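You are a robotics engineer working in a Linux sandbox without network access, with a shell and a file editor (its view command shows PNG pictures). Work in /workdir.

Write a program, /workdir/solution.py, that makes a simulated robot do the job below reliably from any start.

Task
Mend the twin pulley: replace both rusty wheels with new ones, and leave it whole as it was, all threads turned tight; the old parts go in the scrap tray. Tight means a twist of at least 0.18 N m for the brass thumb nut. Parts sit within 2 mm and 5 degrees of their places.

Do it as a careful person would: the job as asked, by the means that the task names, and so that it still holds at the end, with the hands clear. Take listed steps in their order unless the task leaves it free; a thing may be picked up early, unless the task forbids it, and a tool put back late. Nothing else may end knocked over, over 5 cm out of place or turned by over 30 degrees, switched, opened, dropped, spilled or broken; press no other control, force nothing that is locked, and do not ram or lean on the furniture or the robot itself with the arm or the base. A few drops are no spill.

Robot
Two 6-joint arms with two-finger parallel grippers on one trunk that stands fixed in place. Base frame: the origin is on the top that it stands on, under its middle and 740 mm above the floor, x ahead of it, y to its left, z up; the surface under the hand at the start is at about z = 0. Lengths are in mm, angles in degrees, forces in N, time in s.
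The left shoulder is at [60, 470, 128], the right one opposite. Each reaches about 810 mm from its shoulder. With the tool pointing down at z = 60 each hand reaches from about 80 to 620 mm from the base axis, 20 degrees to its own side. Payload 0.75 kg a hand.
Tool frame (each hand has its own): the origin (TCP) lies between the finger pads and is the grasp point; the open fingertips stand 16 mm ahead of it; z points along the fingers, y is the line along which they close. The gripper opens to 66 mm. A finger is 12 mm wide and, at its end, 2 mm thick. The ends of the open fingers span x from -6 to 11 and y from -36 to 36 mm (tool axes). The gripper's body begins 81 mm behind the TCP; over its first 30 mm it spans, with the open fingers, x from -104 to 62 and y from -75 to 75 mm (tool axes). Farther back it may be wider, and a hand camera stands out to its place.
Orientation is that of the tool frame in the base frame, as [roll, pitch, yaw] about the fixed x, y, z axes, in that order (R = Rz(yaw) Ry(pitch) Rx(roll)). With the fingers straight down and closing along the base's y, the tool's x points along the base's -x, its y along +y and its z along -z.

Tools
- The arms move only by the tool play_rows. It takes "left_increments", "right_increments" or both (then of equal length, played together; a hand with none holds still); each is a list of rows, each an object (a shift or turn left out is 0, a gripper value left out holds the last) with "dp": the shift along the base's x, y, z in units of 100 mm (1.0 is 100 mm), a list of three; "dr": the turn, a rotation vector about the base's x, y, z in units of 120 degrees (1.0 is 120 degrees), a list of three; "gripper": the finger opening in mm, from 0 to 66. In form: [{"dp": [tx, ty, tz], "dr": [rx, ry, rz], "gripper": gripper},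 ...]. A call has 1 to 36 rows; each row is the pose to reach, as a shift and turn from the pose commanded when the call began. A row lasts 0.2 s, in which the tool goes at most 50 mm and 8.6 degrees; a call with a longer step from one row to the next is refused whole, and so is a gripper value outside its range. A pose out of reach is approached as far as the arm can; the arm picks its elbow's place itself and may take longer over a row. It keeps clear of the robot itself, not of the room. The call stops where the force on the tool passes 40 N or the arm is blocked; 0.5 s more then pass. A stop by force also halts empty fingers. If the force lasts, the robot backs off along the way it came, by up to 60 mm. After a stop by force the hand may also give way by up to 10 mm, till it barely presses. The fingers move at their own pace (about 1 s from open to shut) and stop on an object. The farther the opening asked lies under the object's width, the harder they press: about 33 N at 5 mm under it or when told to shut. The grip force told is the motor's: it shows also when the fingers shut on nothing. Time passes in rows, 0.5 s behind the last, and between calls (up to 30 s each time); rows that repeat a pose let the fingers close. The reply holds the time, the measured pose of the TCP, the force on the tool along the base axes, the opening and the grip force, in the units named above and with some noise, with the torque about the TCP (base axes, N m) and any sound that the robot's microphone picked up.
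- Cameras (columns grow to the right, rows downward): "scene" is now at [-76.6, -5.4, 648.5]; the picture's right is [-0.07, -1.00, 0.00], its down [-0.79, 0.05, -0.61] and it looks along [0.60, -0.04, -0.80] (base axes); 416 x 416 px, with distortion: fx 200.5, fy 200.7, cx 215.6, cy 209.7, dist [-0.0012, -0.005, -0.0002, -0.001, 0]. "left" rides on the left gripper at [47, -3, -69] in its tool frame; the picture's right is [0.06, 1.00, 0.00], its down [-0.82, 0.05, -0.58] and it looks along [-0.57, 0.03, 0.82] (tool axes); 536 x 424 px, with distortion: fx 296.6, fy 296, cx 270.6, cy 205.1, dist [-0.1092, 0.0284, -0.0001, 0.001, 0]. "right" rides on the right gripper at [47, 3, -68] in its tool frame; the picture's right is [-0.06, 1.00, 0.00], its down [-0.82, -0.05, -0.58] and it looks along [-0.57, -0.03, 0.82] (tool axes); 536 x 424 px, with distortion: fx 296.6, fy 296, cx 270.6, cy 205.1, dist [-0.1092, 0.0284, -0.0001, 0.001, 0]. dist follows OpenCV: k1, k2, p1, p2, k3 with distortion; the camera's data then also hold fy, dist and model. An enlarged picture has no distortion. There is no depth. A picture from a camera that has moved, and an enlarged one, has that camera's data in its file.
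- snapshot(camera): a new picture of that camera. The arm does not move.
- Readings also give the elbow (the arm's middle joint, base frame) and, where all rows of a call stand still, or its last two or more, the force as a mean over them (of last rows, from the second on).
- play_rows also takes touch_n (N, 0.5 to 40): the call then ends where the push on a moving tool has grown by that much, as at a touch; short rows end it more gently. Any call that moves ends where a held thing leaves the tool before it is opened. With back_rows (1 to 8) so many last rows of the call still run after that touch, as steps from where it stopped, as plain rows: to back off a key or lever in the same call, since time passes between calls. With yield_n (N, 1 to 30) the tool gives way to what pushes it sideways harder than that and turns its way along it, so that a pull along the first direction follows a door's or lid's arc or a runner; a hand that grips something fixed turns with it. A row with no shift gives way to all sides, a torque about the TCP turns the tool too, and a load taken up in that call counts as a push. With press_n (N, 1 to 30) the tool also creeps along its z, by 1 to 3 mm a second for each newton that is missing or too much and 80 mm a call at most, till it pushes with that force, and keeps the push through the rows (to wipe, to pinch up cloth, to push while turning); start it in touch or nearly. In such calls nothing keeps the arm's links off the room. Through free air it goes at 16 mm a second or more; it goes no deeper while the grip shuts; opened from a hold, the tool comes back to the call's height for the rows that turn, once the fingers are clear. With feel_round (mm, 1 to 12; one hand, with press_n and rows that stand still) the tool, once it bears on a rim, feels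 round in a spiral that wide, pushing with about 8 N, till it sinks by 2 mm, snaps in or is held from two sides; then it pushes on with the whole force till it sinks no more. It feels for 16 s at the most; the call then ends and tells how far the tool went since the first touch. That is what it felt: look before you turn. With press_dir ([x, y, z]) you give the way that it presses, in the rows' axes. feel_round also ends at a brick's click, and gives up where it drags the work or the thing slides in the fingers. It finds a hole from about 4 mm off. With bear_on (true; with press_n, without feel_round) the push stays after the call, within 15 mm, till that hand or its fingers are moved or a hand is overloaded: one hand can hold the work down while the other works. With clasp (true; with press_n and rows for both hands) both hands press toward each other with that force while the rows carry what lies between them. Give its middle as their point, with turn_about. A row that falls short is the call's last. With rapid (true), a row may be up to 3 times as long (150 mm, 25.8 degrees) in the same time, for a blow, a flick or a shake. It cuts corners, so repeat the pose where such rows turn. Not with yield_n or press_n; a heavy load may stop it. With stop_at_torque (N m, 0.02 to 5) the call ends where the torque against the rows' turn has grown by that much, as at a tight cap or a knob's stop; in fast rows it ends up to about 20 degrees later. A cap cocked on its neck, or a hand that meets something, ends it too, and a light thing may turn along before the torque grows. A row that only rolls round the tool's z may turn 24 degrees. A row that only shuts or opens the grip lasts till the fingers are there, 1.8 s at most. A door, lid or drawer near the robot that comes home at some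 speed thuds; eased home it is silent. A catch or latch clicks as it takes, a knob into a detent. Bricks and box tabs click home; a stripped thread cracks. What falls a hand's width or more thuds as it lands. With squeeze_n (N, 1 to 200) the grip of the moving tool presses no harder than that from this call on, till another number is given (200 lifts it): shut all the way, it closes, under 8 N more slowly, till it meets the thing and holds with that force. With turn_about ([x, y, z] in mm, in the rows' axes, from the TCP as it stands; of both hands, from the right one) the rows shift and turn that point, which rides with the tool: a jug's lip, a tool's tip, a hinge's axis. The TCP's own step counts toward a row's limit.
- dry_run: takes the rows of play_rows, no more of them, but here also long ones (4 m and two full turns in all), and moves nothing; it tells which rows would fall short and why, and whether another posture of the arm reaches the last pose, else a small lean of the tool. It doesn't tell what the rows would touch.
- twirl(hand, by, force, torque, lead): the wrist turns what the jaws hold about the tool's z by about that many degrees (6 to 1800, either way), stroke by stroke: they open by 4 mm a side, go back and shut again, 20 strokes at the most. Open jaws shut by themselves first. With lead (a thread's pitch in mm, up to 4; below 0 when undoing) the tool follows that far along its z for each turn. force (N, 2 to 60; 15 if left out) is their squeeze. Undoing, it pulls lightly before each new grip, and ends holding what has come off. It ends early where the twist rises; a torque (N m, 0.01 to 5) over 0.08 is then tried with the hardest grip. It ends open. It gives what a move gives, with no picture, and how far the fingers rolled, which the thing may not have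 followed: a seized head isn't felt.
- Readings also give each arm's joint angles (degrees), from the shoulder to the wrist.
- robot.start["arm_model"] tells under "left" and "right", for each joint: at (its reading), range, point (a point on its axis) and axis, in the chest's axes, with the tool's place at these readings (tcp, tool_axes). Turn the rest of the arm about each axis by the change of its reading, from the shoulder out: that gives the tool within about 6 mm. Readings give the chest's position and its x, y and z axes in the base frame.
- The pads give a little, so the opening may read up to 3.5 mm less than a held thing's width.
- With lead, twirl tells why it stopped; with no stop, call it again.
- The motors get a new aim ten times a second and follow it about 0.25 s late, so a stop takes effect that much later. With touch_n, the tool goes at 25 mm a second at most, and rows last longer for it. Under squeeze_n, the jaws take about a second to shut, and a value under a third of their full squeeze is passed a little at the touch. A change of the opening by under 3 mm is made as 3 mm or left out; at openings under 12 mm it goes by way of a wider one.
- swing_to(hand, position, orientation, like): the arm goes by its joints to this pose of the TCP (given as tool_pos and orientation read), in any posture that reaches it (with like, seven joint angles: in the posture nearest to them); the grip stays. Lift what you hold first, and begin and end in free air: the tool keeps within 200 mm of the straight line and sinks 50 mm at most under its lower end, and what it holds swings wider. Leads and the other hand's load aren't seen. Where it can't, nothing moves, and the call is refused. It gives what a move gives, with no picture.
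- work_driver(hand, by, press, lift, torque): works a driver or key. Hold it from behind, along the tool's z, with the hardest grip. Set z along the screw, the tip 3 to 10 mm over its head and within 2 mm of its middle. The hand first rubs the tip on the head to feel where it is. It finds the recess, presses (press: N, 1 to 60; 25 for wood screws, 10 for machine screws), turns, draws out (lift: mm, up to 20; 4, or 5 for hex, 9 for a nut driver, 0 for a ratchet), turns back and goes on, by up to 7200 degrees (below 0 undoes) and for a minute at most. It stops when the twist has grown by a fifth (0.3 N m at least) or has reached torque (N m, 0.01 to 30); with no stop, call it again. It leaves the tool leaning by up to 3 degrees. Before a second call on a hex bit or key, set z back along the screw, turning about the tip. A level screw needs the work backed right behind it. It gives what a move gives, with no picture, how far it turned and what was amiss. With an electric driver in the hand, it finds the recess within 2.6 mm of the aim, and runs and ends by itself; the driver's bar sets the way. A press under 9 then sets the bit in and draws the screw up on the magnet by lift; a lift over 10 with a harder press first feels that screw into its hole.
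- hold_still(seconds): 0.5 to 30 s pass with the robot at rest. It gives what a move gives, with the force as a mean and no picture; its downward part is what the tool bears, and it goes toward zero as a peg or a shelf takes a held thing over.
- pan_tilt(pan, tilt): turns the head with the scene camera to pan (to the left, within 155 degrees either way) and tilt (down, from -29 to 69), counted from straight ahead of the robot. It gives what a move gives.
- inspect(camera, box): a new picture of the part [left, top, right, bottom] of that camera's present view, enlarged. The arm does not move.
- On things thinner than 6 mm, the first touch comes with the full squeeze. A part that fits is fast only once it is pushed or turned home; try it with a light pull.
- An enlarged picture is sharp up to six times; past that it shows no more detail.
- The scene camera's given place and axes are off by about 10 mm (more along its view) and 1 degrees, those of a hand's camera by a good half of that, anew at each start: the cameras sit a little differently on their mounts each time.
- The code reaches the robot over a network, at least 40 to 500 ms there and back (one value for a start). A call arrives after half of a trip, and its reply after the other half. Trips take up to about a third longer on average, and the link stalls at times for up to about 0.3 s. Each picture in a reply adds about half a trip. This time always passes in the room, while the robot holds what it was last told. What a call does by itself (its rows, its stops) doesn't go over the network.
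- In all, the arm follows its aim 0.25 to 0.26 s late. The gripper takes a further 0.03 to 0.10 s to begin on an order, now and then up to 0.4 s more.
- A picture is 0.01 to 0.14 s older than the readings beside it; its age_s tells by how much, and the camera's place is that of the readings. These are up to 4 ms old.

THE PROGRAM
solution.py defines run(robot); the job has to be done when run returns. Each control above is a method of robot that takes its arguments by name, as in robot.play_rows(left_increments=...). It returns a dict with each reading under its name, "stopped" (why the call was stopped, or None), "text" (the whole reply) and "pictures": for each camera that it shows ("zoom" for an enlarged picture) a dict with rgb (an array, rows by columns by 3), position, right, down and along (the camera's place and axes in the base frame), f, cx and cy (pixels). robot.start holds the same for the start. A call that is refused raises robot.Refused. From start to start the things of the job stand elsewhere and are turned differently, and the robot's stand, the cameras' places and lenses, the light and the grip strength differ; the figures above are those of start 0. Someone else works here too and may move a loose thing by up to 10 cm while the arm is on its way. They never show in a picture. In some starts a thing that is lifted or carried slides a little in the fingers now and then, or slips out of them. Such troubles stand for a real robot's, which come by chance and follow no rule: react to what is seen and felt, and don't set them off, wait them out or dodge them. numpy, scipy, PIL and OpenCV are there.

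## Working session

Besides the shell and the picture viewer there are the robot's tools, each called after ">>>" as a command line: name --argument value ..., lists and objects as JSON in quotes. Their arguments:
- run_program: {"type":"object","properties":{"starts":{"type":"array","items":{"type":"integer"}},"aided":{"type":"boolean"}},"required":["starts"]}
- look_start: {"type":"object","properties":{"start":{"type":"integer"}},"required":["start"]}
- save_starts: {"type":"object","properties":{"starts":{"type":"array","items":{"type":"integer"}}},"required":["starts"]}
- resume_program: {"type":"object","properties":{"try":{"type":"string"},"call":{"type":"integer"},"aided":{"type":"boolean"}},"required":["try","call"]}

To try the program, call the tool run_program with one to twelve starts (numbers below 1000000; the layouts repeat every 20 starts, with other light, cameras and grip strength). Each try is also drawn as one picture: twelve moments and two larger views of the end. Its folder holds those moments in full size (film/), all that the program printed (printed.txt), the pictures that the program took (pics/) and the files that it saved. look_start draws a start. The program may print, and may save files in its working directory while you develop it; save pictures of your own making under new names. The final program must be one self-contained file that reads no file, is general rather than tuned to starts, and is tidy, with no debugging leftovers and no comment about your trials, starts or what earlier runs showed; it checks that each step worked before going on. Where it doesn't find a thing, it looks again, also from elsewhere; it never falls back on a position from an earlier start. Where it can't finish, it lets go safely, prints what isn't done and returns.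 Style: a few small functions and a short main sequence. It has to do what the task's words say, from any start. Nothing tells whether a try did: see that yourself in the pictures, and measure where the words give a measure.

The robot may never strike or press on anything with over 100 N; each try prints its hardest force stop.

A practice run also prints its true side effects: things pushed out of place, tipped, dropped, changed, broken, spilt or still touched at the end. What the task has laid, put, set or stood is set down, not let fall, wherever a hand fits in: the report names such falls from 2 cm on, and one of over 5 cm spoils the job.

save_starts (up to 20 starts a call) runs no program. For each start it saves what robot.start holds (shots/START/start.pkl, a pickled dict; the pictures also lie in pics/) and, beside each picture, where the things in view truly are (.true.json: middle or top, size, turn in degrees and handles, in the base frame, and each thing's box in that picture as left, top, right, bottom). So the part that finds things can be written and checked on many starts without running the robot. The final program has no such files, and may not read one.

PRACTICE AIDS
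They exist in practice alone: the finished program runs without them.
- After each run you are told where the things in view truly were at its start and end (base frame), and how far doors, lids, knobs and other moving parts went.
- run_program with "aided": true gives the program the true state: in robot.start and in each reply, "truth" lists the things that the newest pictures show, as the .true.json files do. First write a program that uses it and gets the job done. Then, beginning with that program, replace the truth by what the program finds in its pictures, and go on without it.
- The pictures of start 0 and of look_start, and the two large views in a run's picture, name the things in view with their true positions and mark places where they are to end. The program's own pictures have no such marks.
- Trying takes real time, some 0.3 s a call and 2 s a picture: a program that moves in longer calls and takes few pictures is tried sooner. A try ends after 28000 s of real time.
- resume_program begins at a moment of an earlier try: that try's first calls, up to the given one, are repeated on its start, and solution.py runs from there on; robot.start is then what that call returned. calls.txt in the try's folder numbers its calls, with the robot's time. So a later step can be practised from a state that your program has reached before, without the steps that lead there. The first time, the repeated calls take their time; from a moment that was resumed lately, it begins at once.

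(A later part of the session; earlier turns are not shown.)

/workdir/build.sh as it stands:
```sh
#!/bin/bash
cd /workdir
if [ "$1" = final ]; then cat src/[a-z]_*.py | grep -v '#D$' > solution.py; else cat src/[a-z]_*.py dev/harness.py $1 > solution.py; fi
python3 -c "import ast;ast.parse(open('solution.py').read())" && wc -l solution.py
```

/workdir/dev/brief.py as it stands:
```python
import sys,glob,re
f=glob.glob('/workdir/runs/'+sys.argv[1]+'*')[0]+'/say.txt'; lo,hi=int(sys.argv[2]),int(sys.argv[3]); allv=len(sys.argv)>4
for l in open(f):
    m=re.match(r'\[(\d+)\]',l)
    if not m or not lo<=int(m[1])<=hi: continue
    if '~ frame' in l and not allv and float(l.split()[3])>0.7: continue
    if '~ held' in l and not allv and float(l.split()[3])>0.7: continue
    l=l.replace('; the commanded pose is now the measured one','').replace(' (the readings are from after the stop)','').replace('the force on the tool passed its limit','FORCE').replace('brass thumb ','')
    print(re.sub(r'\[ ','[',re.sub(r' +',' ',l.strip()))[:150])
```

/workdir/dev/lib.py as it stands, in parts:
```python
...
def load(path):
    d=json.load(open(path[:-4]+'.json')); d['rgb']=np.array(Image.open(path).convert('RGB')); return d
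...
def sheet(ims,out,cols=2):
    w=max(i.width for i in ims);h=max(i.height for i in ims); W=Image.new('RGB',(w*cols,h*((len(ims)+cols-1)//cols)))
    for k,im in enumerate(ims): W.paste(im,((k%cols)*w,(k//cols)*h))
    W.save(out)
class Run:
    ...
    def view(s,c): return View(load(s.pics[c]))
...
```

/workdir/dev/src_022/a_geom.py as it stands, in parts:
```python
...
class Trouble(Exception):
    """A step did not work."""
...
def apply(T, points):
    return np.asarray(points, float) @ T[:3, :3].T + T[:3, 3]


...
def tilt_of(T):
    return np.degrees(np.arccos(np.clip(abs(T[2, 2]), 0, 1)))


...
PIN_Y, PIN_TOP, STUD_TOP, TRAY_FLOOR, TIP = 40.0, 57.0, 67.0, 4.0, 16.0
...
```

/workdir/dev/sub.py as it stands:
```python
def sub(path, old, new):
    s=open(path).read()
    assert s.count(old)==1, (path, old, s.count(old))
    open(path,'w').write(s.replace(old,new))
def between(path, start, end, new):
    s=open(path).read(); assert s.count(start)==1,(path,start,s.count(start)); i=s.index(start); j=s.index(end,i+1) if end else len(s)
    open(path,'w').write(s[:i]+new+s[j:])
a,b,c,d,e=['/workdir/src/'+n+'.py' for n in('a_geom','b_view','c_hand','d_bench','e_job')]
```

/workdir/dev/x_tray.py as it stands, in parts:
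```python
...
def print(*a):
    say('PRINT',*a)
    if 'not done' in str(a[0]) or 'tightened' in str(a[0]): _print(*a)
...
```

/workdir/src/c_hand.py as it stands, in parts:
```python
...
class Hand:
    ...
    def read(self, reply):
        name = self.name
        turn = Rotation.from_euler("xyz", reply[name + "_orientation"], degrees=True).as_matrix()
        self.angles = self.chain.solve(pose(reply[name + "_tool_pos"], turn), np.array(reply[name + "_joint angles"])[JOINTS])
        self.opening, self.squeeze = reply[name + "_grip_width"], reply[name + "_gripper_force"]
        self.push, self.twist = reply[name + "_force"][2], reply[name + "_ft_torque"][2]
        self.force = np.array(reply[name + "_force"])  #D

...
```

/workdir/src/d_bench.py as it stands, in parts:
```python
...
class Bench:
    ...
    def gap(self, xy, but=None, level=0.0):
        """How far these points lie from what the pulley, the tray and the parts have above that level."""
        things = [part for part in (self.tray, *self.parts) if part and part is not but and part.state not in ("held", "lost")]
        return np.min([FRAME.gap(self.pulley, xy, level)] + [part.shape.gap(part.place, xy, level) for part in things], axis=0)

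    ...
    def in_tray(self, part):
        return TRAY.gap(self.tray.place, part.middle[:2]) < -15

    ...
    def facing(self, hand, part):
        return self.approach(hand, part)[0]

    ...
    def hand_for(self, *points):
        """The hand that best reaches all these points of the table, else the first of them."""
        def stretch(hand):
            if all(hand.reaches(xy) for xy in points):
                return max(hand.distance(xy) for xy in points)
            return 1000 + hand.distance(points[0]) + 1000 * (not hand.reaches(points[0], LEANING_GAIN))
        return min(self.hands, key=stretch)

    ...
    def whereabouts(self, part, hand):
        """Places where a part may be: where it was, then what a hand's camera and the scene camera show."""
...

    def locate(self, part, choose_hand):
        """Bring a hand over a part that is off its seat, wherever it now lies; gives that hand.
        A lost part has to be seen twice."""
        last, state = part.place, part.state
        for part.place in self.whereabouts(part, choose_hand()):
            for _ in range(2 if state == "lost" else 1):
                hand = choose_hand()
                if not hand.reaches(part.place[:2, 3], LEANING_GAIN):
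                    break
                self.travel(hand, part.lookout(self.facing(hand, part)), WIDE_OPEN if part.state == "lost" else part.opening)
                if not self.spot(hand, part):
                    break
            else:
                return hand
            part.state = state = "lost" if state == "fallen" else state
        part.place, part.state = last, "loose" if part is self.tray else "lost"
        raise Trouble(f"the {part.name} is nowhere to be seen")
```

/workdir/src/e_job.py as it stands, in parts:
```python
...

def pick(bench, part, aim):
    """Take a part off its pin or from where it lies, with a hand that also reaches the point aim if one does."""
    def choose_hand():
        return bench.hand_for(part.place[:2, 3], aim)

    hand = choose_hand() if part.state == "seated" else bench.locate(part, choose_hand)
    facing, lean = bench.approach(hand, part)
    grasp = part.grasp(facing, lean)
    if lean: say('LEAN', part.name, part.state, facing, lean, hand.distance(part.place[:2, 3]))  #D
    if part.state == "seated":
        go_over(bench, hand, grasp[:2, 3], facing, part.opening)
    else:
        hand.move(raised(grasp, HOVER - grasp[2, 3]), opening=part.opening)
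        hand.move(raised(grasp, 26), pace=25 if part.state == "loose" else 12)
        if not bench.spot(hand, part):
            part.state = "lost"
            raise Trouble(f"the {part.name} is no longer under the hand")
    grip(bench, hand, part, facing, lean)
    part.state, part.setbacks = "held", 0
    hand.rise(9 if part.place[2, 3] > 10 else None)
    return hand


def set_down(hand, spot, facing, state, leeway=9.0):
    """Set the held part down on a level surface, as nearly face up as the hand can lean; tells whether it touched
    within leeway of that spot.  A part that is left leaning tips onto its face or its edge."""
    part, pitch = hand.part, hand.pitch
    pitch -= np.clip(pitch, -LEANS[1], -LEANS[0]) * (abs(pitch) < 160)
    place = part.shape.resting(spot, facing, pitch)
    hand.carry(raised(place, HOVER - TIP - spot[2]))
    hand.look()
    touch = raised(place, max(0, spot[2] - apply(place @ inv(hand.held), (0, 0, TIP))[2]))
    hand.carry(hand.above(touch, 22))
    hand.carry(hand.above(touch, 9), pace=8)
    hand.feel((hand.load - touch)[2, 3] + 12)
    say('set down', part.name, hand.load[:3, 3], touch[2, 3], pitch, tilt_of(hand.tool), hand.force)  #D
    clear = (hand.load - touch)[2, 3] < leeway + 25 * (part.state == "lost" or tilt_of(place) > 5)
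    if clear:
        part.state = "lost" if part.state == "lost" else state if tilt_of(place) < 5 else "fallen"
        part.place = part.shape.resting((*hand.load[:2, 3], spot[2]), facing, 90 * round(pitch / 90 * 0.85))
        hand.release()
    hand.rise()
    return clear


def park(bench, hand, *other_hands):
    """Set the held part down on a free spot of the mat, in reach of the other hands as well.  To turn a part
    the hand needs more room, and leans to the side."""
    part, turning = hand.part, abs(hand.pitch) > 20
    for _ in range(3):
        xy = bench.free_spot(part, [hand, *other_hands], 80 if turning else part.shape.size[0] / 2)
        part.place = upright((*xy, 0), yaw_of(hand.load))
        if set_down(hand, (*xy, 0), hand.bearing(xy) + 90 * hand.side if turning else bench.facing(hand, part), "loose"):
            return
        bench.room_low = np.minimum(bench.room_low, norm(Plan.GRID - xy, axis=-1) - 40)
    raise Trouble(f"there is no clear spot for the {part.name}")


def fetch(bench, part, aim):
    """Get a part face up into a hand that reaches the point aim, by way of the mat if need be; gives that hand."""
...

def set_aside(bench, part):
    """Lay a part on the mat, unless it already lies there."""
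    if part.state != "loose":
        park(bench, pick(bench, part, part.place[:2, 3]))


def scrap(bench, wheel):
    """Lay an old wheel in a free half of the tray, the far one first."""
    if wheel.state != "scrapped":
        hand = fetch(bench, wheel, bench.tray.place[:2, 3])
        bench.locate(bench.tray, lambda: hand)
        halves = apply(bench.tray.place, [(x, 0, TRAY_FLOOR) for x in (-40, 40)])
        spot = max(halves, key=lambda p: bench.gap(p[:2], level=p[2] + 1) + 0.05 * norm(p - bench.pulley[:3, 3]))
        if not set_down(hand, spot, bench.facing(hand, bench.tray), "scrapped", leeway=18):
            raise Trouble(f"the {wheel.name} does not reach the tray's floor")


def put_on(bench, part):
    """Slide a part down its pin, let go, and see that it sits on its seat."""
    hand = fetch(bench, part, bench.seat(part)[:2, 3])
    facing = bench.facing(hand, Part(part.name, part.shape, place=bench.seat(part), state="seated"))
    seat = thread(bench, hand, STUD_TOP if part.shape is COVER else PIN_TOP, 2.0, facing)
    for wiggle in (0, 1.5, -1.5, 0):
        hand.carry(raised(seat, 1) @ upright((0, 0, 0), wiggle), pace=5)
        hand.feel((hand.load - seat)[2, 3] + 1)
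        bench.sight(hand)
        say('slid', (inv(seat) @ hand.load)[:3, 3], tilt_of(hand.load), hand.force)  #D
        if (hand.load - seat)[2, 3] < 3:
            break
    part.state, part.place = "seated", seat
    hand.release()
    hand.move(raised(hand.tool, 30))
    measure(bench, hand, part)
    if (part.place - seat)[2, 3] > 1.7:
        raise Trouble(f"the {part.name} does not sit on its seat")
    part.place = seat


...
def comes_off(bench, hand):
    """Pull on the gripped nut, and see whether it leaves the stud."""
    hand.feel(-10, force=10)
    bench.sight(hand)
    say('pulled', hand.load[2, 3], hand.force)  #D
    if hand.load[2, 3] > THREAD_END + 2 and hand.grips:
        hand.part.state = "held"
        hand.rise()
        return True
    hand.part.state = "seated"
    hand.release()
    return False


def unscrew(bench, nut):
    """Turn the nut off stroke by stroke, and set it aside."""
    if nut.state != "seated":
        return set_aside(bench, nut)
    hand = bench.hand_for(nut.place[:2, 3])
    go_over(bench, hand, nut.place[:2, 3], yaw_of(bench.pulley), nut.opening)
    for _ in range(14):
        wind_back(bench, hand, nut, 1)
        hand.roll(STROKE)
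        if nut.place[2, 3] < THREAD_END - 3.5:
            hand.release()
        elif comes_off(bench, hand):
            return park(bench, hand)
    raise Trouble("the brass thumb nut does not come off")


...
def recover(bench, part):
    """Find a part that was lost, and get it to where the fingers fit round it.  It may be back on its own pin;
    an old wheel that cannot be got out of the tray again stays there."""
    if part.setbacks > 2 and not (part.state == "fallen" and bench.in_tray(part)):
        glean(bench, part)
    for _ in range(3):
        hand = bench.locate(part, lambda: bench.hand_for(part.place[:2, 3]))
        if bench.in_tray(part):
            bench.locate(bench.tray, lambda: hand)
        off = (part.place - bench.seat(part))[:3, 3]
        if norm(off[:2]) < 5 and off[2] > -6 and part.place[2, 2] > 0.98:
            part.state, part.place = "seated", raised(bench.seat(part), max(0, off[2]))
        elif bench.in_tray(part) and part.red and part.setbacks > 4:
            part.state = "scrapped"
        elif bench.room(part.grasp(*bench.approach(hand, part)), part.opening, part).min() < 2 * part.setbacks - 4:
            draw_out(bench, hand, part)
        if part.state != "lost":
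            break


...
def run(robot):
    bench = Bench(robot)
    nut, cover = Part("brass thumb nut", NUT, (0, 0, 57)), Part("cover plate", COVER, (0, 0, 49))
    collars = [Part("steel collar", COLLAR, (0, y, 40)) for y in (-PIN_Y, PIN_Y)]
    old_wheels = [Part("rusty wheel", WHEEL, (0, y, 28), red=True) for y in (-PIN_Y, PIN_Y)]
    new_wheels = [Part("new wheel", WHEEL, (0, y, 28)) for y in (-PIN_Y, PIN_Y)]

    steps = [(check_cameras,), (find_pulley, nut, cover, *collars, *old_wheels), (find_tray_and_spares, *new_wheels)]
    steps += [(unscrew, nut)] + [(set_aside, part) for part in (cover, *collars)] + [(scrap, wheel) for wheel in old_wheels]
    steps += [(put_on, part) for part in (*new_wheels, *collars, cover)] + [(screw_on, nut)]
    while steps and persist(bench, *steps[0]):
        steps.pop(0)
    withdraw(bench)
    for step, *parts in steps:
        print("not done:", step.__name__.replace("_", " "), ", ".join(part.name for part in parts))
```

>>> run_program --starts '[100,101,110,129,131,139,154,160,161,165,167,183]' --aided true

```text
start 100: the program ran to its end; ended at 737 s after 605 calls; force stops 0; side effects: none; picture: runs/025_start100/film.png
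truly, at the start (base frame, mm): new wheel middle [276.0, -268.0, 6.0], turned -166.0 degrees; new wheel middle [141.0, -208.0, 6.0], turned -126.0 degrees; pulley cover plate middle [290.0, -80.0, 53.0], turned -90.0 degrees; brass thumb nut middle [290.0, -80.0, 64.0], turned -90.0 degrees; rusty wheel middle [290.0, -40.0, 34.0], turned -90.0 degrees; rusty wheel middle [290.0, -120.0, 34.0], turned -90.0 degrees; scrap tray top [280.0, 230.0, 4.0], turned -90.0 degrees; leaflet middle [529.0, -85.0, 133.0], turned -88.0 degrees; scrap tray middle [280.0, 230.0, 14.0], turned -90.0 degrees
truly, at the end (base frame, mm): new wheel middle [290.0, -120.0, 34.0], turned -115.0 degrees; new wheel middle [290.0, -40.0, 34.0], turned -105.0 degrees; steel collar middle [290.0, -120.0, 44.0], turned -87.0 degrees; pulley cover plate middle [290.0, -80.0, 53.0], turned -90.0 degrees; brass thumb nut middle [290.0, -80.0, 63.0], turned -40.0 degrees; rusty wheel middle [283.0, 194.0, 10.0], turned -92.0 degrees; rusty wheel middle [285.0, 271.0, 10.0], turned -119.0 degrees; scrap tray top [284.0, 230.0, 4.0], turned -91.0 degrees; scrap tray middle [284.0, 230.0, 14.0], turned -91.0 degrees
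[603] the brass thumb nut is tightened with 0.36 N m

start 101: the program ran to its end; ended at 714 s after 583 calls; force stops 0; side effects: none; picture: runs/025_start101/film.png
truly, at the start (base frame, mm): new wheel middle [301.0, -316.0, 6.0], turned 97.0 degrees; new wheel middle [221.0, -216.0, 6.0], turned 111.0 degrees; pulley cover plate middle [290.0, 20.0, 53.0], turned -90.0 degrees; brass thumb nut middle [290.0, 20.0, 64.0], turned -90.0 degrees; rusty wheel middle [290.0, 60.0, 34.0], turned -90.0 degrees; rusty wheel middle [290.0, -20.0, 34.0], turned -90.0 degrees; scrap tray top [280.0, 330.0, 4.0], turned -90.0 degrees; leaflet middle [569.0, -46.0, 133.0], turned -91.0 degrees; scrap tray middle [280.0, 330.0, 14.0], turned -90.0 degrees
truly, at the end (base frame, mm): new wheel middle [290.0, -20.0, 34.0], turned 158.0 degrees; new wheel middle [290.0, 60.0, 34.0], turned 108.0 degrees; steel collar middle [290.0, -20.0, 44.0], turned -91.0 degrees; pulley cover plate middle [290.0, 20.0, 53.0], turned -90.0 degrees; brass thumb nut middle [290.0, 20.0, 63.0], turned -33.0 degrees; rusty wheel middle [279.0, 292.0, 10.0], turned -84.0 degrees; rusty wheel middle [279.0, 370.0, 10.0], turned -93.0 degrees; scrap tray top [280.0, 330.0, 4.0], turned -90.0 degrees; scrap tray middle [280.0, 330.0, 14.0], turned -90.0 degrees
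[581] the brass thumb nut is tightened with 0.39 N m

start 110: the program ran to its end; ended at 779 s after 634 calls; force stops 0; side effects: none; picture: runs/025_start110/film.png
truly, at the start (base frame, mm): new wheel middle [142.0, -340.0, 6.0], turned -57.0 degrees; new wheel middle [247.0, -269.0, 6.0], turned 62.0 degrees; pulley cover plate middle [190.0, -80.0, 53.0], turned -90.0 degrees; brass thumb nut middle [190.0, -80.0, 64.0], turned -90.0 degrees; rusty wheel middle [190.0, -40.0, 34.0], turned -90.0 degrees; rusty wheel middle [190.0, -120.0, 34.0], turned -90.0 degrees; scrap tray top [180.0, 230.0, 4.0], turned -90.0 degrees; leaflet middle [430.0, -180.0, 133.0], turned -89.0 degrees; scrap tray middle [180.0, 230.0, 14.0], turned -90.0 degrees
truly, at the end (base frame, mm): new wheel middle [190.0, -120.0, 34.0], turned -27.0 degrees; steel collar middle [190.0, -40.0, 44.0], turned -91.0 degrees; new wheel middle [190.0, -40.0, 34.0], turned 105.0 degrees; steel collar middle [190.0, -120.0, 44.0], turned -103.0 degrees; pulley cover plate middle [190.0, -80.0, 53.0], turned -90.0 degrees; brass thumb nut middle [190.0, -80.0, 63.0], turned -44.0 degrees; rusty wheel middle [177.0, 192.0, 10.0], turned -89.0 degrees; rusty wheel middle [173.0, 275.0, 10.0], turned 171.0 degrees; scrap tray top [176.0, 231.0, 4.0], turned -88.0 degrees; leaflet middle [430.0, -180.0, 133.0], turned -89.0 degrees; scrap tray middle [176.0, 231.0, 14.0], turned -88.0 degrees
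[410] the cover plate slipped in the right hand
[632] the brass thumb nut is tightened with 0.38 N m

start 129: the program ran to its end; ended at 833 s after 614 calls; force stops 0; side effects: none; picture: runs/025_start129/film.png
truly, at the start (base frame, mm): new wheel middle [328.0, -219.0, 6.0], turned 74.0 degrees; new wheel middle [260.0, -307.0, 6.0], turned 51.0 degrees; pulley cover plate middle [340.0, -30.0, 53.0], turned -90.0 degrees; brass thumb nut middle [340.0, -30.0, 64.0], turned -90.0 degrees; rusty wheel middle [340.0, 10.0, 34.0], turned -90.0 degrees; rusty wheel middle [340.0, -70.0, 34.0], turned -90.0 degrees; scrap tray top [330.0, 280.0, 4.0], turned -90.0 degrees; leaflet middle [601.0, -37.0, 133.0], turned -100.0 degrees; scrap tray middle [330.0, 280.0, 14.0], turned -90.0 degrees
truly, at the end (base frame, mm): new wheel middle [340.0, 10.0, 34.0], turned 129.0 degrees; steel collar middle [340.0, 10.0, 44.0], turned -88.0 degrees; new wheel middle [340.0, -70.0, 34.0], turned 106.0 degrees; steel collar middle [340.0, -70.0, 44.0], turned -74.0 degrees; pulley cover plate middle [340.0, -30.0, 53.0], turned -90.0 degrees; brass thumb nut middle [340.0, -30.0, 63.0], turned -39.0 degrees; rusty wheel middle [335.0, 243.0, 10.0], turned -87.0 degrees; rusty wheel middle [332.0, 321.0, 10.0], turned -131.0 degrees; scrap tray top [328.0, 280.0, 4.0], turned -90.0 degrees; scrap tray middle [328.0, 280.0, 14.0], turned -90.0 degrees
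[169] the steel collar slipped in the right hand
[612] the brass thumb nut is tightened with 0.40 N m

start 131: the program ran to its end; ended at 796 s after 664 calls; force stops 0; side effects: none; picture: runs/025_start131/film.png
truly, at the start (base frame, mm): new wheel middle [303.0, -362.0, 6.0], turned -44.0 degrees; new wheel middle [302.0, -506.0, 6.0], turned 41.0 degrees; pulley cover plate middle [240.0, -80.0, 53.0], turned -90.0 degrees; brass thumb nut middle [240.0, -80.0, 64.0], turned -90.0 degrees; rusty wheel middle [240.0, -40.0, 34.0], turned -90.0 degrees; rusty wheel middle [240.0, -120.0, 34.0], turned -90.0 degrees; scrap tray top [230.0, 230.0, 4.0], turned -90.0 degrees; scrap tray middle [230.0, 230.0, 14.0], turned -90.0 degrees
truly, at the end (base frame, mm): new wheel middle [240.0, -40.0, 34.0], turned 26.0 degrees; steel collar middle [240.0, -40.0, 44.0], turned -162.0 degrees; new wheel middle [240.0, -120.0, 34.0], turned 143.0 degrees; steel collar middle [240.0, -120.0, 44.0], turned -104.0 degrees; pulley cover plate middle [240.0, -80.0, 53.0], turned -90.0 degrees; brass thumb nut middle [240.0, -80.0, 63.0], turned -40.0 degrees; rusty wheel middle [229.0, 182.0, 10.0], turned -90.0 degrees; rusty wheel middle [228.0, 266.0, 10.0], turned -105.0 degrees; scrap tray top [230.0, 230.0, 4.0], turned -90.0 degrees; scrap tray middle [230.0, 230.0, 14.0], turned -90.0 degrees
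[374] the steel collar slipped in the right hand
[432] the cover plate slipped in the right hand
[457] the cover plate slipped in the right hand
[662] the brass thumb nut is tightened with 0.37 N m

start 139: the program ran to its end; ended at 891 s after 619 calls; force stops 0; side effects: none; picture: runs/025_start139/film.png
truly, at the start (base frame, mm): new wheel middle [158.0, -272.0, 6.0], turned -33.0 degrees; new wheel middle [-7.0, -232.0, 6.0], turned 33.0 degrees; pulley cover plate middle [190.0, -80.0, 53.0], turned -90.0 degrees; brass thumb nut middle [190.0, -80.0, 64.0], turned -90.0 degrees; rusty wheel middle [190.0, -40.0, 34.0], turned -90.0 degrees; rusty wheel middle [190.0, -120.0, 34.0], turned -90.0 degrees; scrap tray top [180.0, 230.0, 4.0], turned -90.0 degrees; leaflet middle [444.0, -127.0, 133.0], turned -92.0 degrees; scrap tray middle [180.0, 230.0, 14.0], turned -90.0 degrees
truly, at the end (base frame, mm): new wheel middle [190.0, -120.0, 34.0], turned -3.0 degrees; steel collar middle [190.0, -40.0, 44.0], turned -89.0 degrees; new wheel middle [190.0, -40.0, 34.0], turned 14.0 degrees; steel collar middle [190.0, -120.0, 44.0], turned -90.0 degrees; pulley cover plate middle [190.0, -80.0, 53.0], turned -90.0 degrees; brass thumb nut middle [190.0, -80.0, 63.0], turned -42.0 degrees; rusty wheel middle [169.0, 182.0, 10.0], turned -90.0 degrees; rusty wheel middle [168.0, 268.0, 10.0], turned 30.0 degrees; scrap tray top [172.0, 230.0, 4.0], turned -91.0 degrees; scrap tray middle [172.0, 230.0, 14.0], turned -91.0 degrees; leaflet middle [444.0, -127.0, 133.0], turned -92.0 degrees
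[617] the brass thumb nut is tightened with 0.38 N m

start 154: the program ran to its end; ended at 753 s after 603 calls; force stops 0; side effects: none; picture: runs/025_start154/film.png
truly, at the start (base frame, mm): new wheel middle [427.0, -78.0, 6.0], turned -41.0 degrees; new wheel middle [357.0, -310.0, 6.0], turned 60.0 degrees; pulley cover plate middle [290.0, -30.0, 53.0], turned -90.0 degrees; brass thumb nut middle [290.0, -30.0, 64.0], turned -90.0 degrees; rusty wheel middle [290.0, 10.0, 34.0], turned -90.0 degrees; rusty wheel middle [290.0, -70.0, 34.0], turned -90.0 degrees; scrap tray top [280.0, 280.0, 4.0], turned -90.0 degrees; scrap tray middle [280.0, 280.0, 14.0], turned -90.0 degrees; leaflet middle [600.0, 42.0, 133.0], turned -84.0 degrees
truly, at the end (base frame, mm): new wheel middle [290.0, 10.0, 34.0], turned -12.0 degrees; steel collar middle [290.0, 10.0, 44.0], turned -85.0 degrees; new wheel middle [290.0, -70.0, 34.0], turned 120.0 degrees; steel collar middle [290.0, -70.0, 44.0], turned -86.0 degrees; pulley cover plate middle [290.0, -30.0, 53.0], turned -90.0 degrees; brass thumb nut middle [290.0, -30.0, 63.0], turned -36.0 degrees; rusty wheel middle [276.0, 241.0, 10.0], turned 91.0 degrees; rusty wheel middle [278.0, 323.0, 10.0], turned -119.0 degrees; scrap tray top [277.0, 280.0, 4.0], turned -90.0 degrees; scrap tray middle [277.0, 280.0, 14.0], turned -90.0 degrees
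[601] the brass thumb nut is tightened with 0.34 N m

start 160: the program ran to its end; ended at 855 s after 587 calls; force stops 0; side effects: none; picture: runs/025_start160/film.png
truly, at the start (base frame, mm): new wheel middle [276.0, -268.0, 6.0], turned -166.0 degrees; new wheel middle [141.0, -208.0, 6.0], turned -126.0 degrees; pulley cover plate middle [290.0, -80.0, 53.0], turned -90.0 degrees; brass thumb nut middle [290.0, -80.0, 64.0], turned -90.0 degrees; rusty wheel middle [290.0, -40.0, 34.0], turned -90.0 degrees; rusty wheel middle [290.0, -120.0, 34.0], turned -90.0 degrees; scrap tray top [280.0, 230.0, 4.0], turned -90.0 degrees; leaflet middle [529.0, -85.0, 133.0], turned -88.0 degrees; scrap tray middle [280.0, 230.0, 14.0], turned -90.0 degrees
truly, at the end (base frame, mm): new wheel middle [290.0, -120.0, 34.0], turned -113.0 degrees; steel collar middle [290.0, -40.0, 44.0], turned -91.0 degrees; new wheel middle [290.0, -40.0, 34.0], turned -103.0 degrees; steel collar middle [290.0, -120.0, 44.0], turned -91.0 degrees; pulley cover plate middle [290.0, -80.0, 53.0], turned -89.0 degrees; brass thumb nut middle [290.0, -80.0, 63.0], turned -41.0 degrees; rusty wheel middle [284.0, 184.0, 10.0], turned -91.0 degrees; rusty wheel middle [280.0, 272.0, 10.0], turned -107.0 degrees; scrap tray top [279.0, 230.0, 4.0], turned -90.0 degrees; scrap tray middle [279.0, 230.0, 14.0], turned -90.0 degrees
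[585] the brass thumb nut is tightened with 0.40 N m

start 161: the program ran to its end; ended at 1087 s after 689 calls; force stops 0; side effects: none; picture: runs/025_start161/film.png
truly, at the start (base frame, mm): new wheel middle [301.0, -316.0, 6.0], turned 97.0 degrees; new wheel middle [221.0, -216.0, 6.0], turned 111.0 degrees; pulley cover plate middle [290.0, 20.0, 53.0], turned -90.0 degrees; brass thumb nut middle [290.0, 20.0, 64.0], turned -90.0 degrees; rusty wheel middle [290.0, 60.0, 34.0], turned -90.0 degrees; rusty wheel middle [290.0, -20.0, 34.0], turned -90.0 degrees; scrap tray top [280.0, 330.0, 4.0], turned -90.0 degrees; scrap tray middle [280.0, 330.0, 14.0], turned -90.0 degrees; leaflet middle [569.0, -46.0, 133.0], turned -91.0 degrees
truly, at the end (base frame, mm): new wheel middle [290.0, -20.0, 34.0], turned 167.0 degrees; new wheel middle [290.0, 60.0, 34.0], turned 109.0 degrees; pulley cover plate middle [290.0, 20.0, 53.0], turned -90.0 degrees; brass thumb nut middle [290.0, 20.0, 63.0], turned 119.0 degrees; rusty wheel middle [279.0, 285.0, 10.0], turned -90.0 degrees; rusty wheel middle [280.0, 365.0, 10.0], turned -92.0 degrees; scrap tray top [278.0, 331.0, 4.0], turned -90.0 degrees; scrap tray middle [278.0, 331.0, 14.0], turned -90.0 degrees
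[260] the new wheel is no longer under the hand
[284] the new wheel slipped in the right hand
[473] the brass thumb nut slipped in the left hand
[687] the brass thumb nut is tightened with 0.35 N m

start 165: the program ran to its end; ended at 749 s after 581 calls; force stops 0; side effects: none; picture: runs/025_start165/film.png
truly, at the start (base frame, mm): new wheel middle [189.0, -32.0, 6.0], turned 54.0 degrees; new wheel middle [295.0, -272.0, 6.0], turned -42.0 degrees; pulley cover plate middle [290.0, 20.0, 53.0], turned -90.0 degrees; brass thumb nut middle [290.0, 20.0, 64.0], turned -90.0 degrees; rusty wheel middle [290.0, 60.0, 34.0], turned -90.0 degrees; rusty wheel middle [290.0, -20.0, 34.0], turned -90.0 degrees; scrap tray top [280.0, 330.0, 4.0], turned -90.0 degrees; scrap tray middle [280.0, 330.0, 14.0], turned -90.0 degrees; leaflet middle [541.0, 55.0, 133.0], turned -83.0 degrees
truly, at the end (base frame, mm): new wheel middle [290.0, 60.0, 34.0], turned 46.0 degrees; new wheel middle [290.0, -20.0, 34.0], turned 13.0 degrees; steel collar middle [290.0, -20.0, 44.0], turned -93.0 degrees; pulley cover plate middle [290.0, 20.0, 53.0], turned -90.0 degrees; brass thumb nut middle [290.0, 20.0, 63.0], turned -38.0 degrees; rusty wheel middle [287.0, 291.0, 10.0], turned -89.0 degrees; rusty wheel middle [285.0, 368.0, 10.0], turned -90.0 degrees; scrap tray top [280.0, 330.0, 4.0], turned -90.0 degrees; scrap tray middle [280.0, 330.0, 14.0], turned -90.0 degrees
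[579] the brass thumb nut is tightened with 0.39 N m

start 167: the program ran to its end; ended at 949 s after 618 calls; force stops 0; side effects: none; picture: runs/025_start167/film.png
truly, at the start (base frame, mm): new wheel middle [260.0, -345.0, 6.0], turned 161.0 degrees; new wheel middle [252.0, -155.0, 6.0], turned -140.0 degrees; pulley cover plate middle [290.0, 20.0, 53.0], turned -90.0 degrees; brass thumb nut middle [290.0, 20.0, 64.0], turned -90.0 degrees; rusty wheel middle [290.0, 60.0, 34.0], turned -90.0 degrees; rusty wheel middle [290.0, -20.0, 34.0], turned -90.0 degrees; scrap tray top [280.0, 330.0, 4.0], turned -90.0 degrees; leaflet middle [484.0, 54.0, 133.0], turned -90.0 degrees; scrap tray middle [280.0, 330.0, 14.0], turned -90.0 degrees
truly, at the end (base frame, mm): new wheel middle [290.0, -20.0, 34.0], turned -133.0 degrees; new wheel middle [290.0, 60.0, 34.0], turned -126.0 degrees; steel collar middle [290.0, -20.0, 44.0], turned -89.0 degrees; pulley cover plate middle [290.0, 20.0, 53.0], turned -90.0 degrees; brass thumb nut middle [290.0, 20.0, 63.0], turned -39.0 degrees; rusty wheel middle [281.0, 283.0, 10.0], turned -91.0 degrees; rusty wheel middle [285.0, 360.0, 10.0], turned -85.0 degrees; scrap tray top [279.0, 330.0, 4.0], turned -90.0 degrees; scrap tray middle [279.0, 330.0, 14.0], turned -90.0 degrees
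[389] the cover plate is no longer under the hand
[461] the brass thumb nut does not take the thread
[616] the brass thumb nut is tightened with 0.35 N m

start 183: the program ran to its end; ended at 885 s after 601 calls; force stops 0; side effects: none; picture: runs/025_start183/film.png
truly, at the start (base frame, mm): new wheel middle [137.0, -105.0, 6.0], turned 121.0 degrees; new wheel middle [261.0, -276.0, 6.0], turned -115.0 degrees; pulley cover plate middle [240.0, -80.0, 53.0], turned -90.0 degrees; brass thumb nut middle [240.0, -80.0, 64.0], turned -90.0 degrees; rusty wheel middle [240.0, -40.0, 34.0], turned -90.0 degrees; rusty wheel middle [240.0, -120.0, 34.0], turned -90.0 degrees; scrap tray top [230.0, 230.0, 4.0], turned -90.0 degrees; leaflet middle [502.0, -30.0, 133.0], turned -95.0 degrees; scrap tray middle [230.0, 230.0, 14.0], turned -90.0 degrees
truly, at the end (base frame, mm): new wheel middle [240.0, -40.0, 34.0], turned 135.0 degrees; steel collar middle [240.0, -40.0, 44.0], turned -91.0 degrees; new wheel middle [240.0, -120.0, 34.0], turned -62.0 degrees; steel collar middle [240.0, -120.0, 44.0], turned -93.0 degrees; pulley cover plate middle [240.0, -80.0, 53.0], turned -90.0 degrees; brass thumb nut middle [240.0, -80.0, 63.0], turned -36.0 degrees; rusty wheel middle [231.0, 193.0, 10.0], turned -90.0 degrees; rusty wheel middle [227.0, 272.0, 10.0], turned -105.0 degrees; scrap tray top [230.0, 230.0, 4.0], turned -90.0 degrees; scrap tray middle [230.0, 230.0, 14.0], turned -90.0 degrees
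[599] the brass thumb nut is tightened with 0.36 N m
```

```bash
cd /workdir; python3 dev/brief.py 025_start161 465 690 | cut -c1-150| grep -v "~ spot\|~ held\|line\|~ measure\|twist" | head -70; python3 - <<'EOF'
exec(open('/workdir/dev/lib.py').read())
R=Run('025_start161')
for i in range(len(R.log)-1,0,-1):
    t=[x for x in R.log[i][2].get('truth',[]) if 'nut' in x['name']]
    if t: print(i,t); break
EOF
```

```text
[471] take nut 28.60 [2.5 -0.3 18.5] [-1.3 0.3 2.4]
[472] stopped stopped in row 7 (left hand): the held thing left the tool []
[473] PRINT the nut slipped in the left hand
[475] seen [401. 165.6 14.2] 90.77 [([411.0, 158.0, 15.0], 90)]
[477] seen [404.6 162.8 15.2] 90.36 [([411.0, 158.0, 15.0], 90)]
[479] seen [405.1 163.1 16.6] 90.59 [([411.0, 158.0, 15.0], 90)]
[482] seen [406.9 160.9 16.4] 90.36 [([411.0, 158.0, 15.0], 90)]
[484] seen [407.1 157.7 12.4] 88.45 [([411.0, 158.0, 15.0], 90)]
[486] seen [407.2 157.2 11.9] 87.92 [([411.0, 158.0, 15.0], 90)]
[495] take nut 28.10 [-3.1 0.6 10.3] [1.7 -0.2 0.1]
[506] felt 6.43 [-0.5 0.7 8.4]
[507] set down nut [104.9 201.2 5.8] 11.40 -49.48 41.49 [-1.2 0.8 2.4]
[511] seen [110.6 201.8 1.9] 3.10 [([108.0, 202.0, 7.0], 0)]
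[514] seen [110.8 202.8 1.6] 1.35 [([108.0, 202.0, 7.0], 0)]
[516] seen [110.6 204. 2.6] 3.60 [([108.0, 202.0, 7.0], 0)]
[527] take nut 28.30 [5.1 -0.1 20.5] [0.4 -1.2 5.1]
[538] enter [0.1 0.4 -4. ] [-1.2 3.2 3.2]
[538] held [1.6 0.3 24.1] 3.07 2.97
[539] felt 3.18 [-0.8 2. 7.4]
[544] felt -9.88 [3.6 -5.9 -14. ]
[546] pulled 62.07 [1.2 -1.1 -5.2]
[553] nut height 62.63 [([290.0, 20.0, 70.0], 0)]
[557] take nut 28.90 [2.9 0.8 19.4] [-0.4 0.6 2.3]
[562] nut height 60.07 [([290.0, 20.0, 69.0], 0)]
[571] take nut 28.90 [3.8 0.5 19.2] [-1.8 2.3 2.7]
[576] nut height 59.31 [([290.0, 20.0, 68.0], 0)]
[583] take nut 28.10 [-0.1 0.5 20. ] [0.6 -0.9 -0.9]
[588] nut height 59.29 [([290.0, 20.0, 67.0], 0)]
[594] take nut 28.90 [2.7 1.1 19.4] [-1. 1.5 4.2]
[599] nut height 58.14 [([290.0, 20.0, 65.0], 0)]
[605] take nut 28.90 [3.2 0.8 18. ] [-1.1 1.2 2.7]
[638] nut height 57.30 [([290.0, 20.0, 64.0], 0)]
[646] take nut 28.30 [2.2 0.2 20.2] [-2.5 1.5 1.2]
[676] nut height 56.05 [([290.0, 20.0, 63.0], 0)]
[685] take nut 28.60 [2.4 0.5 19.1] [0. -1.2 4.2]
[687] PRINT the nut is tightened with 0.35 N m
688 [{'name': 'brass thumb nut', 'centre': [290.0, 20.0, 63.0], 'size': [30.0, 30.0, 14.0], 'yaw': 119.0, 'tilt': 0, 'foot_top_z': [56.0, 70.0]}]
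```

```bash
cd /workdir; python3 dev/brief.py 025_start167 430 500 | cut -c1-150| grep -v "~ spot\|~ held\|~ measure\|twist" | head -50; grep -h LEAN runs/025*/say.txt
```

```text
[439] line [0.7 -0.9] 6.38 0.25
[443] take nut 28.80 [2.4 -0. 18.6] [0.4 -1.9 1.9]
[448] line [-0. -0.7] 1.43 0.74
[450] line [0.5 -0.4] 2.52 0.45
[452] enter [-1.3 1.8 -1.2] [-0.7 1.5 2.4]
[452] held [1.6 0. 20. ] 0.34 0.61
[453] felt 3.00 [-1.2 1.5 8.2]
[460] pulled 76.49 [1.1 -2.5 -0.3]
[461] PRINT the nut does not take the thread
[469] felt 12.97 [-0.8 4.6 11.5]
[470] set down nut [182.3 136. 1. ] 0.00 0.00 0.94 [0.1 3. 4.4]
[479] line [2. -0.2] 6.81 0.50
[481] line [0.7 -0.3] 5.69 0.69
[483] take nut 28.60 [3.3 -1.5 21.3] [-0.7 0.7 3.1]
[488] line [-0.6 -0.7] 1.82 0.54
[490] enter [0.2 1.1 -3.5] [0.3 -0.4 2.8]
[490] held [2.7 -0.1 21.9] 0.78 1.17
[492] felt 2.90 [-0.6 1.5 10.6]
[495] felt -9.90 [2.9 -6.2 -7.6]
[497] pulled 62.86 [1.7 -3.5 0.1]
```

```bash
cd /workdir; python3 - <<'EOF'
exec(open('/workdir/dev/lib.py').read())
for d in sorted(os.listdir('runs')):
    if d[:3]<'013' or not os.path.exists(f'runs/{d}/log.pkl'): continue
    L=pickle.load(open(f'runs/{d}/log.pkl','rb'))['log']; out={}
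    for i,(n,k,r) in enumerate(L):
        if n=='snapshot' and k['camera']!='scene':
            for t in r.get('truth',[]):
                if t.get('tilt',0)>150 and ('cover' in t['name'] or 'new wheel' in t['name']): out.setdefault(t['name'],[]).append(i+1)
    if out: print(d,{k:(v[0],v[1:4],v[-1]) for k,v in out.items()})
EOF
```

```text
017_start107 {'new wheel': (340, [342, 344, 346], 676)}
020_start143 {'pulley cover plate': (565, [567, 569, 572], 793)}
020_start145 {'pulley cover plate': (552, [554, 556, 559], 744)}
020_start146 {'pulley cover plate': (172, [174, 176, 178], 797), 'new wheel': (375, [377, 379, 382], 797)}
021_start160 {'pulley cover plate': (148, [150, 152, 154], 186)}
```

```bash
cd /workdir; cat > dev/t11.py <<'EOF'
exec(open('/workdir/dev/lib.py').read())
def crop(run,call):
    R=Run(run); v=R.view(call); return Image.fromarray((255*(v.rgb/255)**0.7).astype(np.uint8))
R=Run('020_start146')
snaps=[i+1 for i,(n,k,r) in enumerate(R.log) if n=='snapshot']
print([s for s in snaps if 130<s<190], [s for s in snaps if 345<s<390])
ims=[crop('020_start146',c) for c in map(int,sys.argv[1:])]
if ims: sheet(ims,'/workdir/dev/m.png',2)
EOF
python3 dev/t11.py; python3 dev/brief.py 020_start146 140 180 | cut -c1-100 | grep -v line; python3 dev/brief.py 020_start146 350 384 | cut -c1-100| grep -v line
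```

```text
[132, 134, 137, 139, 141, 143, 150, 161, 163, 172, 174, 176, 178, 180, 183] [347, 349, 356, 359, 363, 366, 375, 377, 379, 382]
[141] ~ spot nut 0.95 [1. 0.7 -1.6] [0. -0.2 0. ]
[141] seen [263.6 118.7 0.7] 0.21 [([265.0, 121.0, 7.0], 0)]
[143] ~ spot nut 0.91 [0.1 0. 0.1] [-0. -0.2 -0. ]
[143] seen [263.7 118.7 0.8] 0.18 [([265.0, 121.0, 7.0], 0)]
[147] take nut 28.90 [3.9 -0.4 19.5] [-0.5 1.2 5.3]
[156] felt 12.75 [-0.6 3. 8. ]
[157] set down nut [240.5 130.9 0.8] 0.00 0.00 1.01 [-0.2 0.5 0.6]
[167] take cover plate 32.70 [-25.3 0.7 16.1] [0.6 0.5 0.7]
[169] stopped DROPPED on purpose []
[170] PRINT the cover plate slipped in the left hand
[172] ~ spot cover plate lost nothing
[176] ~ spot cover plate 0.88 [1.4 1.7 -1.6] [-0.3 -1. 0.3]
[176] seen [262.9 106.9 -1.6] 1.06 [([265.0, 110.0, 4.0], 180)]
[178] ~ spot cover plate 0.97 [0. 0.1 1.1] [0. -0.8 0.2]
[178] seen [263. 106.9 -0.6] 0.81 [([265.0, 110.0, 4.0], 180)]
[180] ~ spot cover plate 0.90 [0.2 -0.1 -0. ] [0.3 -0.7 0.1]
[180] seen [262.9 106.8 -0.6] 0.78 [([265.0, 110.0, 4.0], 180)]
[354] felt 0.97 [0.2 0.3 5.6]
[356] slid [-0.1 0.3 0.3] 0.76 [-0.1 -0.5 0.8]
[359] ~ measure new wheel 0.80 [-0. 0.1 0.1] [-0.5 -0.2 0. ]
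[363] ~ spot new wheel 0.95 [0.5 -1.6 -1.6] [0. -0. 0.]
[366] ~ spot new wheel 0.90 [0.1 0.2 1.4] [0.1 0.2 0. ]
[370] take new wheel 49.40 [2.5 1.2 17.1] [-1. -0.1 5.4]
[372] stopped DROPPED on purpose []
[373] PRINT the new wheel slipped in the left hand
[375] ~ spot new wheel 0.86 [1.8 -101.3 -2.7] [1.7 0. 0. ]
[375] seen [195.5 84.3 -2.7] 1.68 [([340.0, 30.0, 34.0], 0), ([205.0, 89.0, 6.0], 180), ([330.0, 424
[377] ~ spot new wheel 0.91 [-2. 6.1 1.3] [-0.4 -0.2 -0. ]
[377] seen [201.4 86.4 -1.4] 0.49 [([340.0, 30.0, 34.0], 0), ([205.0, 89.0, 6.0], 180), ([330.0, 424
[379] ~ spot new wheel 0.91 [-0.2 -0.4 -0.1] [-0.3 -0.2 -0. ]
[379] seen [201.1 86.6 -1.5] 0.36 [([340.0, 30.0, 34.0], 0), ([205.0, 89.0, 6.0], 180), ([330.0, 424
[382] ~ spot new wheel 0.85 [-0.3 0.2 1.7] [-0. 1.2 -0. ]
[382] seen [201.3 86.9 0.2] 1.18 [([340.0, 30.0, 34.0], 0), ([205.0, 89.0, 6.0], 180), ([330.0, 424.
```

```bash
cd /workdir; python3 dev/t11.py 163 178 363 379 >/dev/null
```

```text
(no output)
```

View /workdir/dev/m.png

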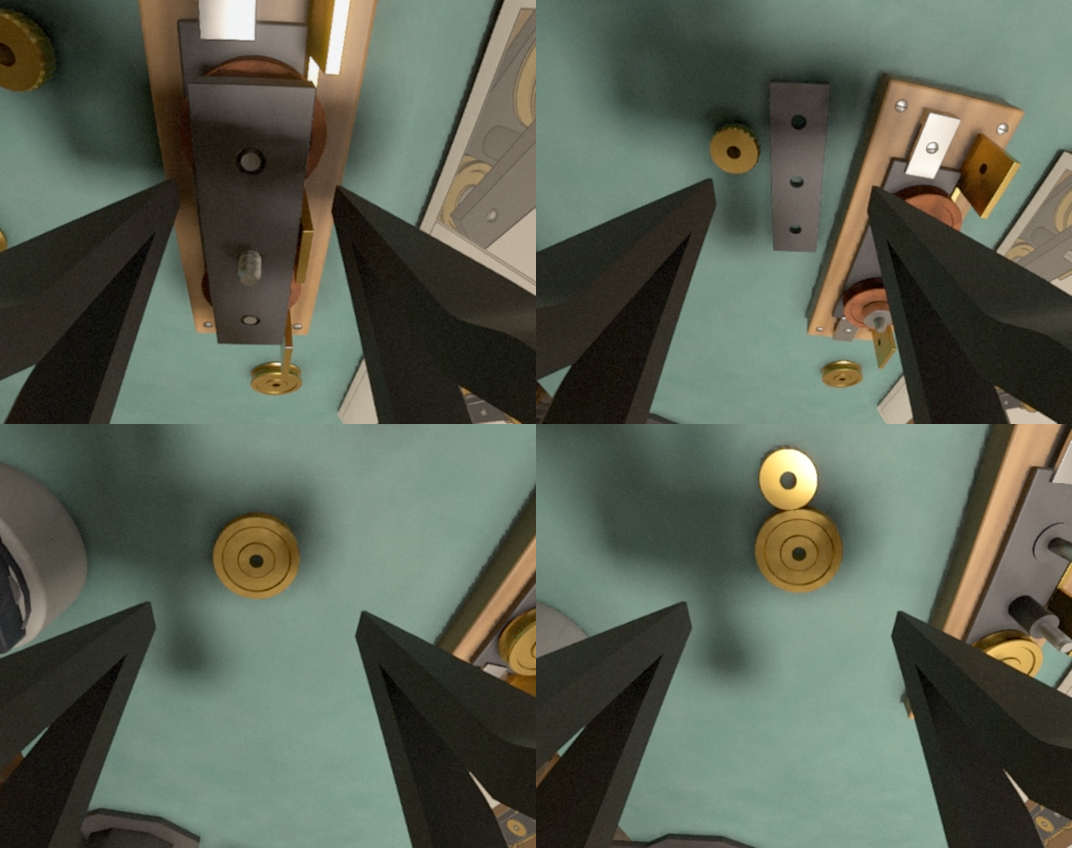

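```bash
cd /workdir; cp -r src dev/src_025; python3 - <<'EOF'
exec(open('/workdir/dev/sub.py').read())
# locate: hand and aim as plain arguments
sub(d,'''    def locate(self, part, choose_hand):
        """Bring a hand over a part that is off its seat, wherever it now lies; gives that hand.
        A lost part has to be seen twice."""
        last, state = part.place, part.state
        for part.place in self.whereabouts(part, choose_hand()):
            for _ in range(2 if state == "lost" else 1):
                hand = choose_hand()
''','''    def locate(self, part, *aims, using=None):
        """Bring a hand over a part that is off its seat, wherever it now lies, and give that hand: the one named,
        or else one that also reaches these aims.  A lost part has to be seen twice."""
        last, state = part.place, part.state
        for part.place in self.whereabouts(part, using or self.hand_for(last[:2, 3], *aims)):
            for _ in range(2 if state == "lost" else 1):
                hand = using or self.hand_for(part.place[:2, 3], *aims)
''')
sub(e,'''def pick(bench, part, aim):
    """Take a part off its pin or from where it lies, with a hand that also reaches the point aim if one does."""
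    def choose_hand():
        return bench.hand_for(part.place[:2, 3], aim)

    hand = choose_hand() if part.state == "seated" else bench.locate(part, choose_hand)
''','''def pick(bench, part, *aims):
    """Take a part off its pin or from where it lies, with a hand that also reaches these aims if one does."""
    hand = bench.hand_for(part.place[:2, 3], *aims) if part.state == "seated" else bench.locate(part, *aims)
''')
sub(e,'def set_down(hand, spot, facing, state, leeway=9.0):','def set_down(hand, spot, facing, leeway=9.0):')
sub(e,'else state if tilt_of(place) < 5','else "loose" if tilt_of(place) < 5')
sub(e,'else bench.facing(hand, part), "loose"):','else bench.facing(hand, part)):')
between(e,'def set_aside(','def put_on(','''def set_aside(bench, part):
    """Lay a part on the mat, unless it is there already, and see that it lies there."""
    if part.state != "loose":
        park(bench, pick(bench, part))
    bench.locate(part)


def scrap(bench, wheel):
    """Lay an old wheel in a free half of the tray, the far one first, and see that it lies there."""
    if wheel.state != "scrapped":
        hand = fetch(bench, wheel, bench.tray.place[:2, 3])
        bench.locate(bench.tray, using=hand)
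        halves = apply(bench.tray.place, [(x, 0, TRAY_FLOOR) for x in (-40, 40)])
        spot = max(halves, key=lambda p: bench.gap(p[:2], level=p[2] + 1) + 0.05 * norm(p - bench.pulley[:3, 3]))
        if not set_down(hand, spot, bench.facing(hand, bench.tray), leeway=18):
            raise Trouble(f"the {wheel.name} does not reach the tray's floor")
        bench.locate(wheel, using=hand)
        if not bench.in_tray(wheel):
            raise Trouble(f"the {wheel.name} is not in the tray")
        wheel.state = "scrapped"


''')
sub(e,'''    """Turn the nut off stroke by stroke, and set it aside."""
    if nut.state != "seated":
        return set_aside(bench, nut)
''','''    """Turn the nut off stroke by stroke, and put it down."""
    if nut.state != "seated":
        return
''')
sub(e,'hand = bench.locate(part, lambda: bench.hand_for(part.place[:2, 3]))','hand = bench.locate(part)')
sub(e,'bench.locate(bench.tray, lambda: hand)','bench.locate(bench.tray, using=hand)')
sub(e,'for part in (cover, *collars)] +','for part in (nut, cover, *collars)] +')
sub(e,'''        hand.part.state = "held"
''','''        hand.part.state, hand.part.setbacks = "held", 0
''')
EOF
grep -n "locate(" src/*.py; ./build.sh; awk 'length>130' src/*.py | grep -v '#D' | wc -l;  awk 'length>120' src/*.py | grep -v '#D' | wc -l
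```

```text
src/d_bench.py:295:    def locate(self, part, *aims, using=None):
src/e_job.py:93:    hand = bench.hand_for(part.place[:2, 3], *aims) if part.state == "seated" else bench.locate(part, *aims)
src/e_job.py:189:    bench.locate(part)
src/e_job.py:196:        bench.locate(bench.tray, using=hand)
src/e_job.py:201:        bench.locate(wheel, using=hand)
src/e_job.py:373:        hand = bench.locate(part)
src/e_job.py:375:            bench.locate(bench.tray, using=hand)
1457 solution.py
4
39
```

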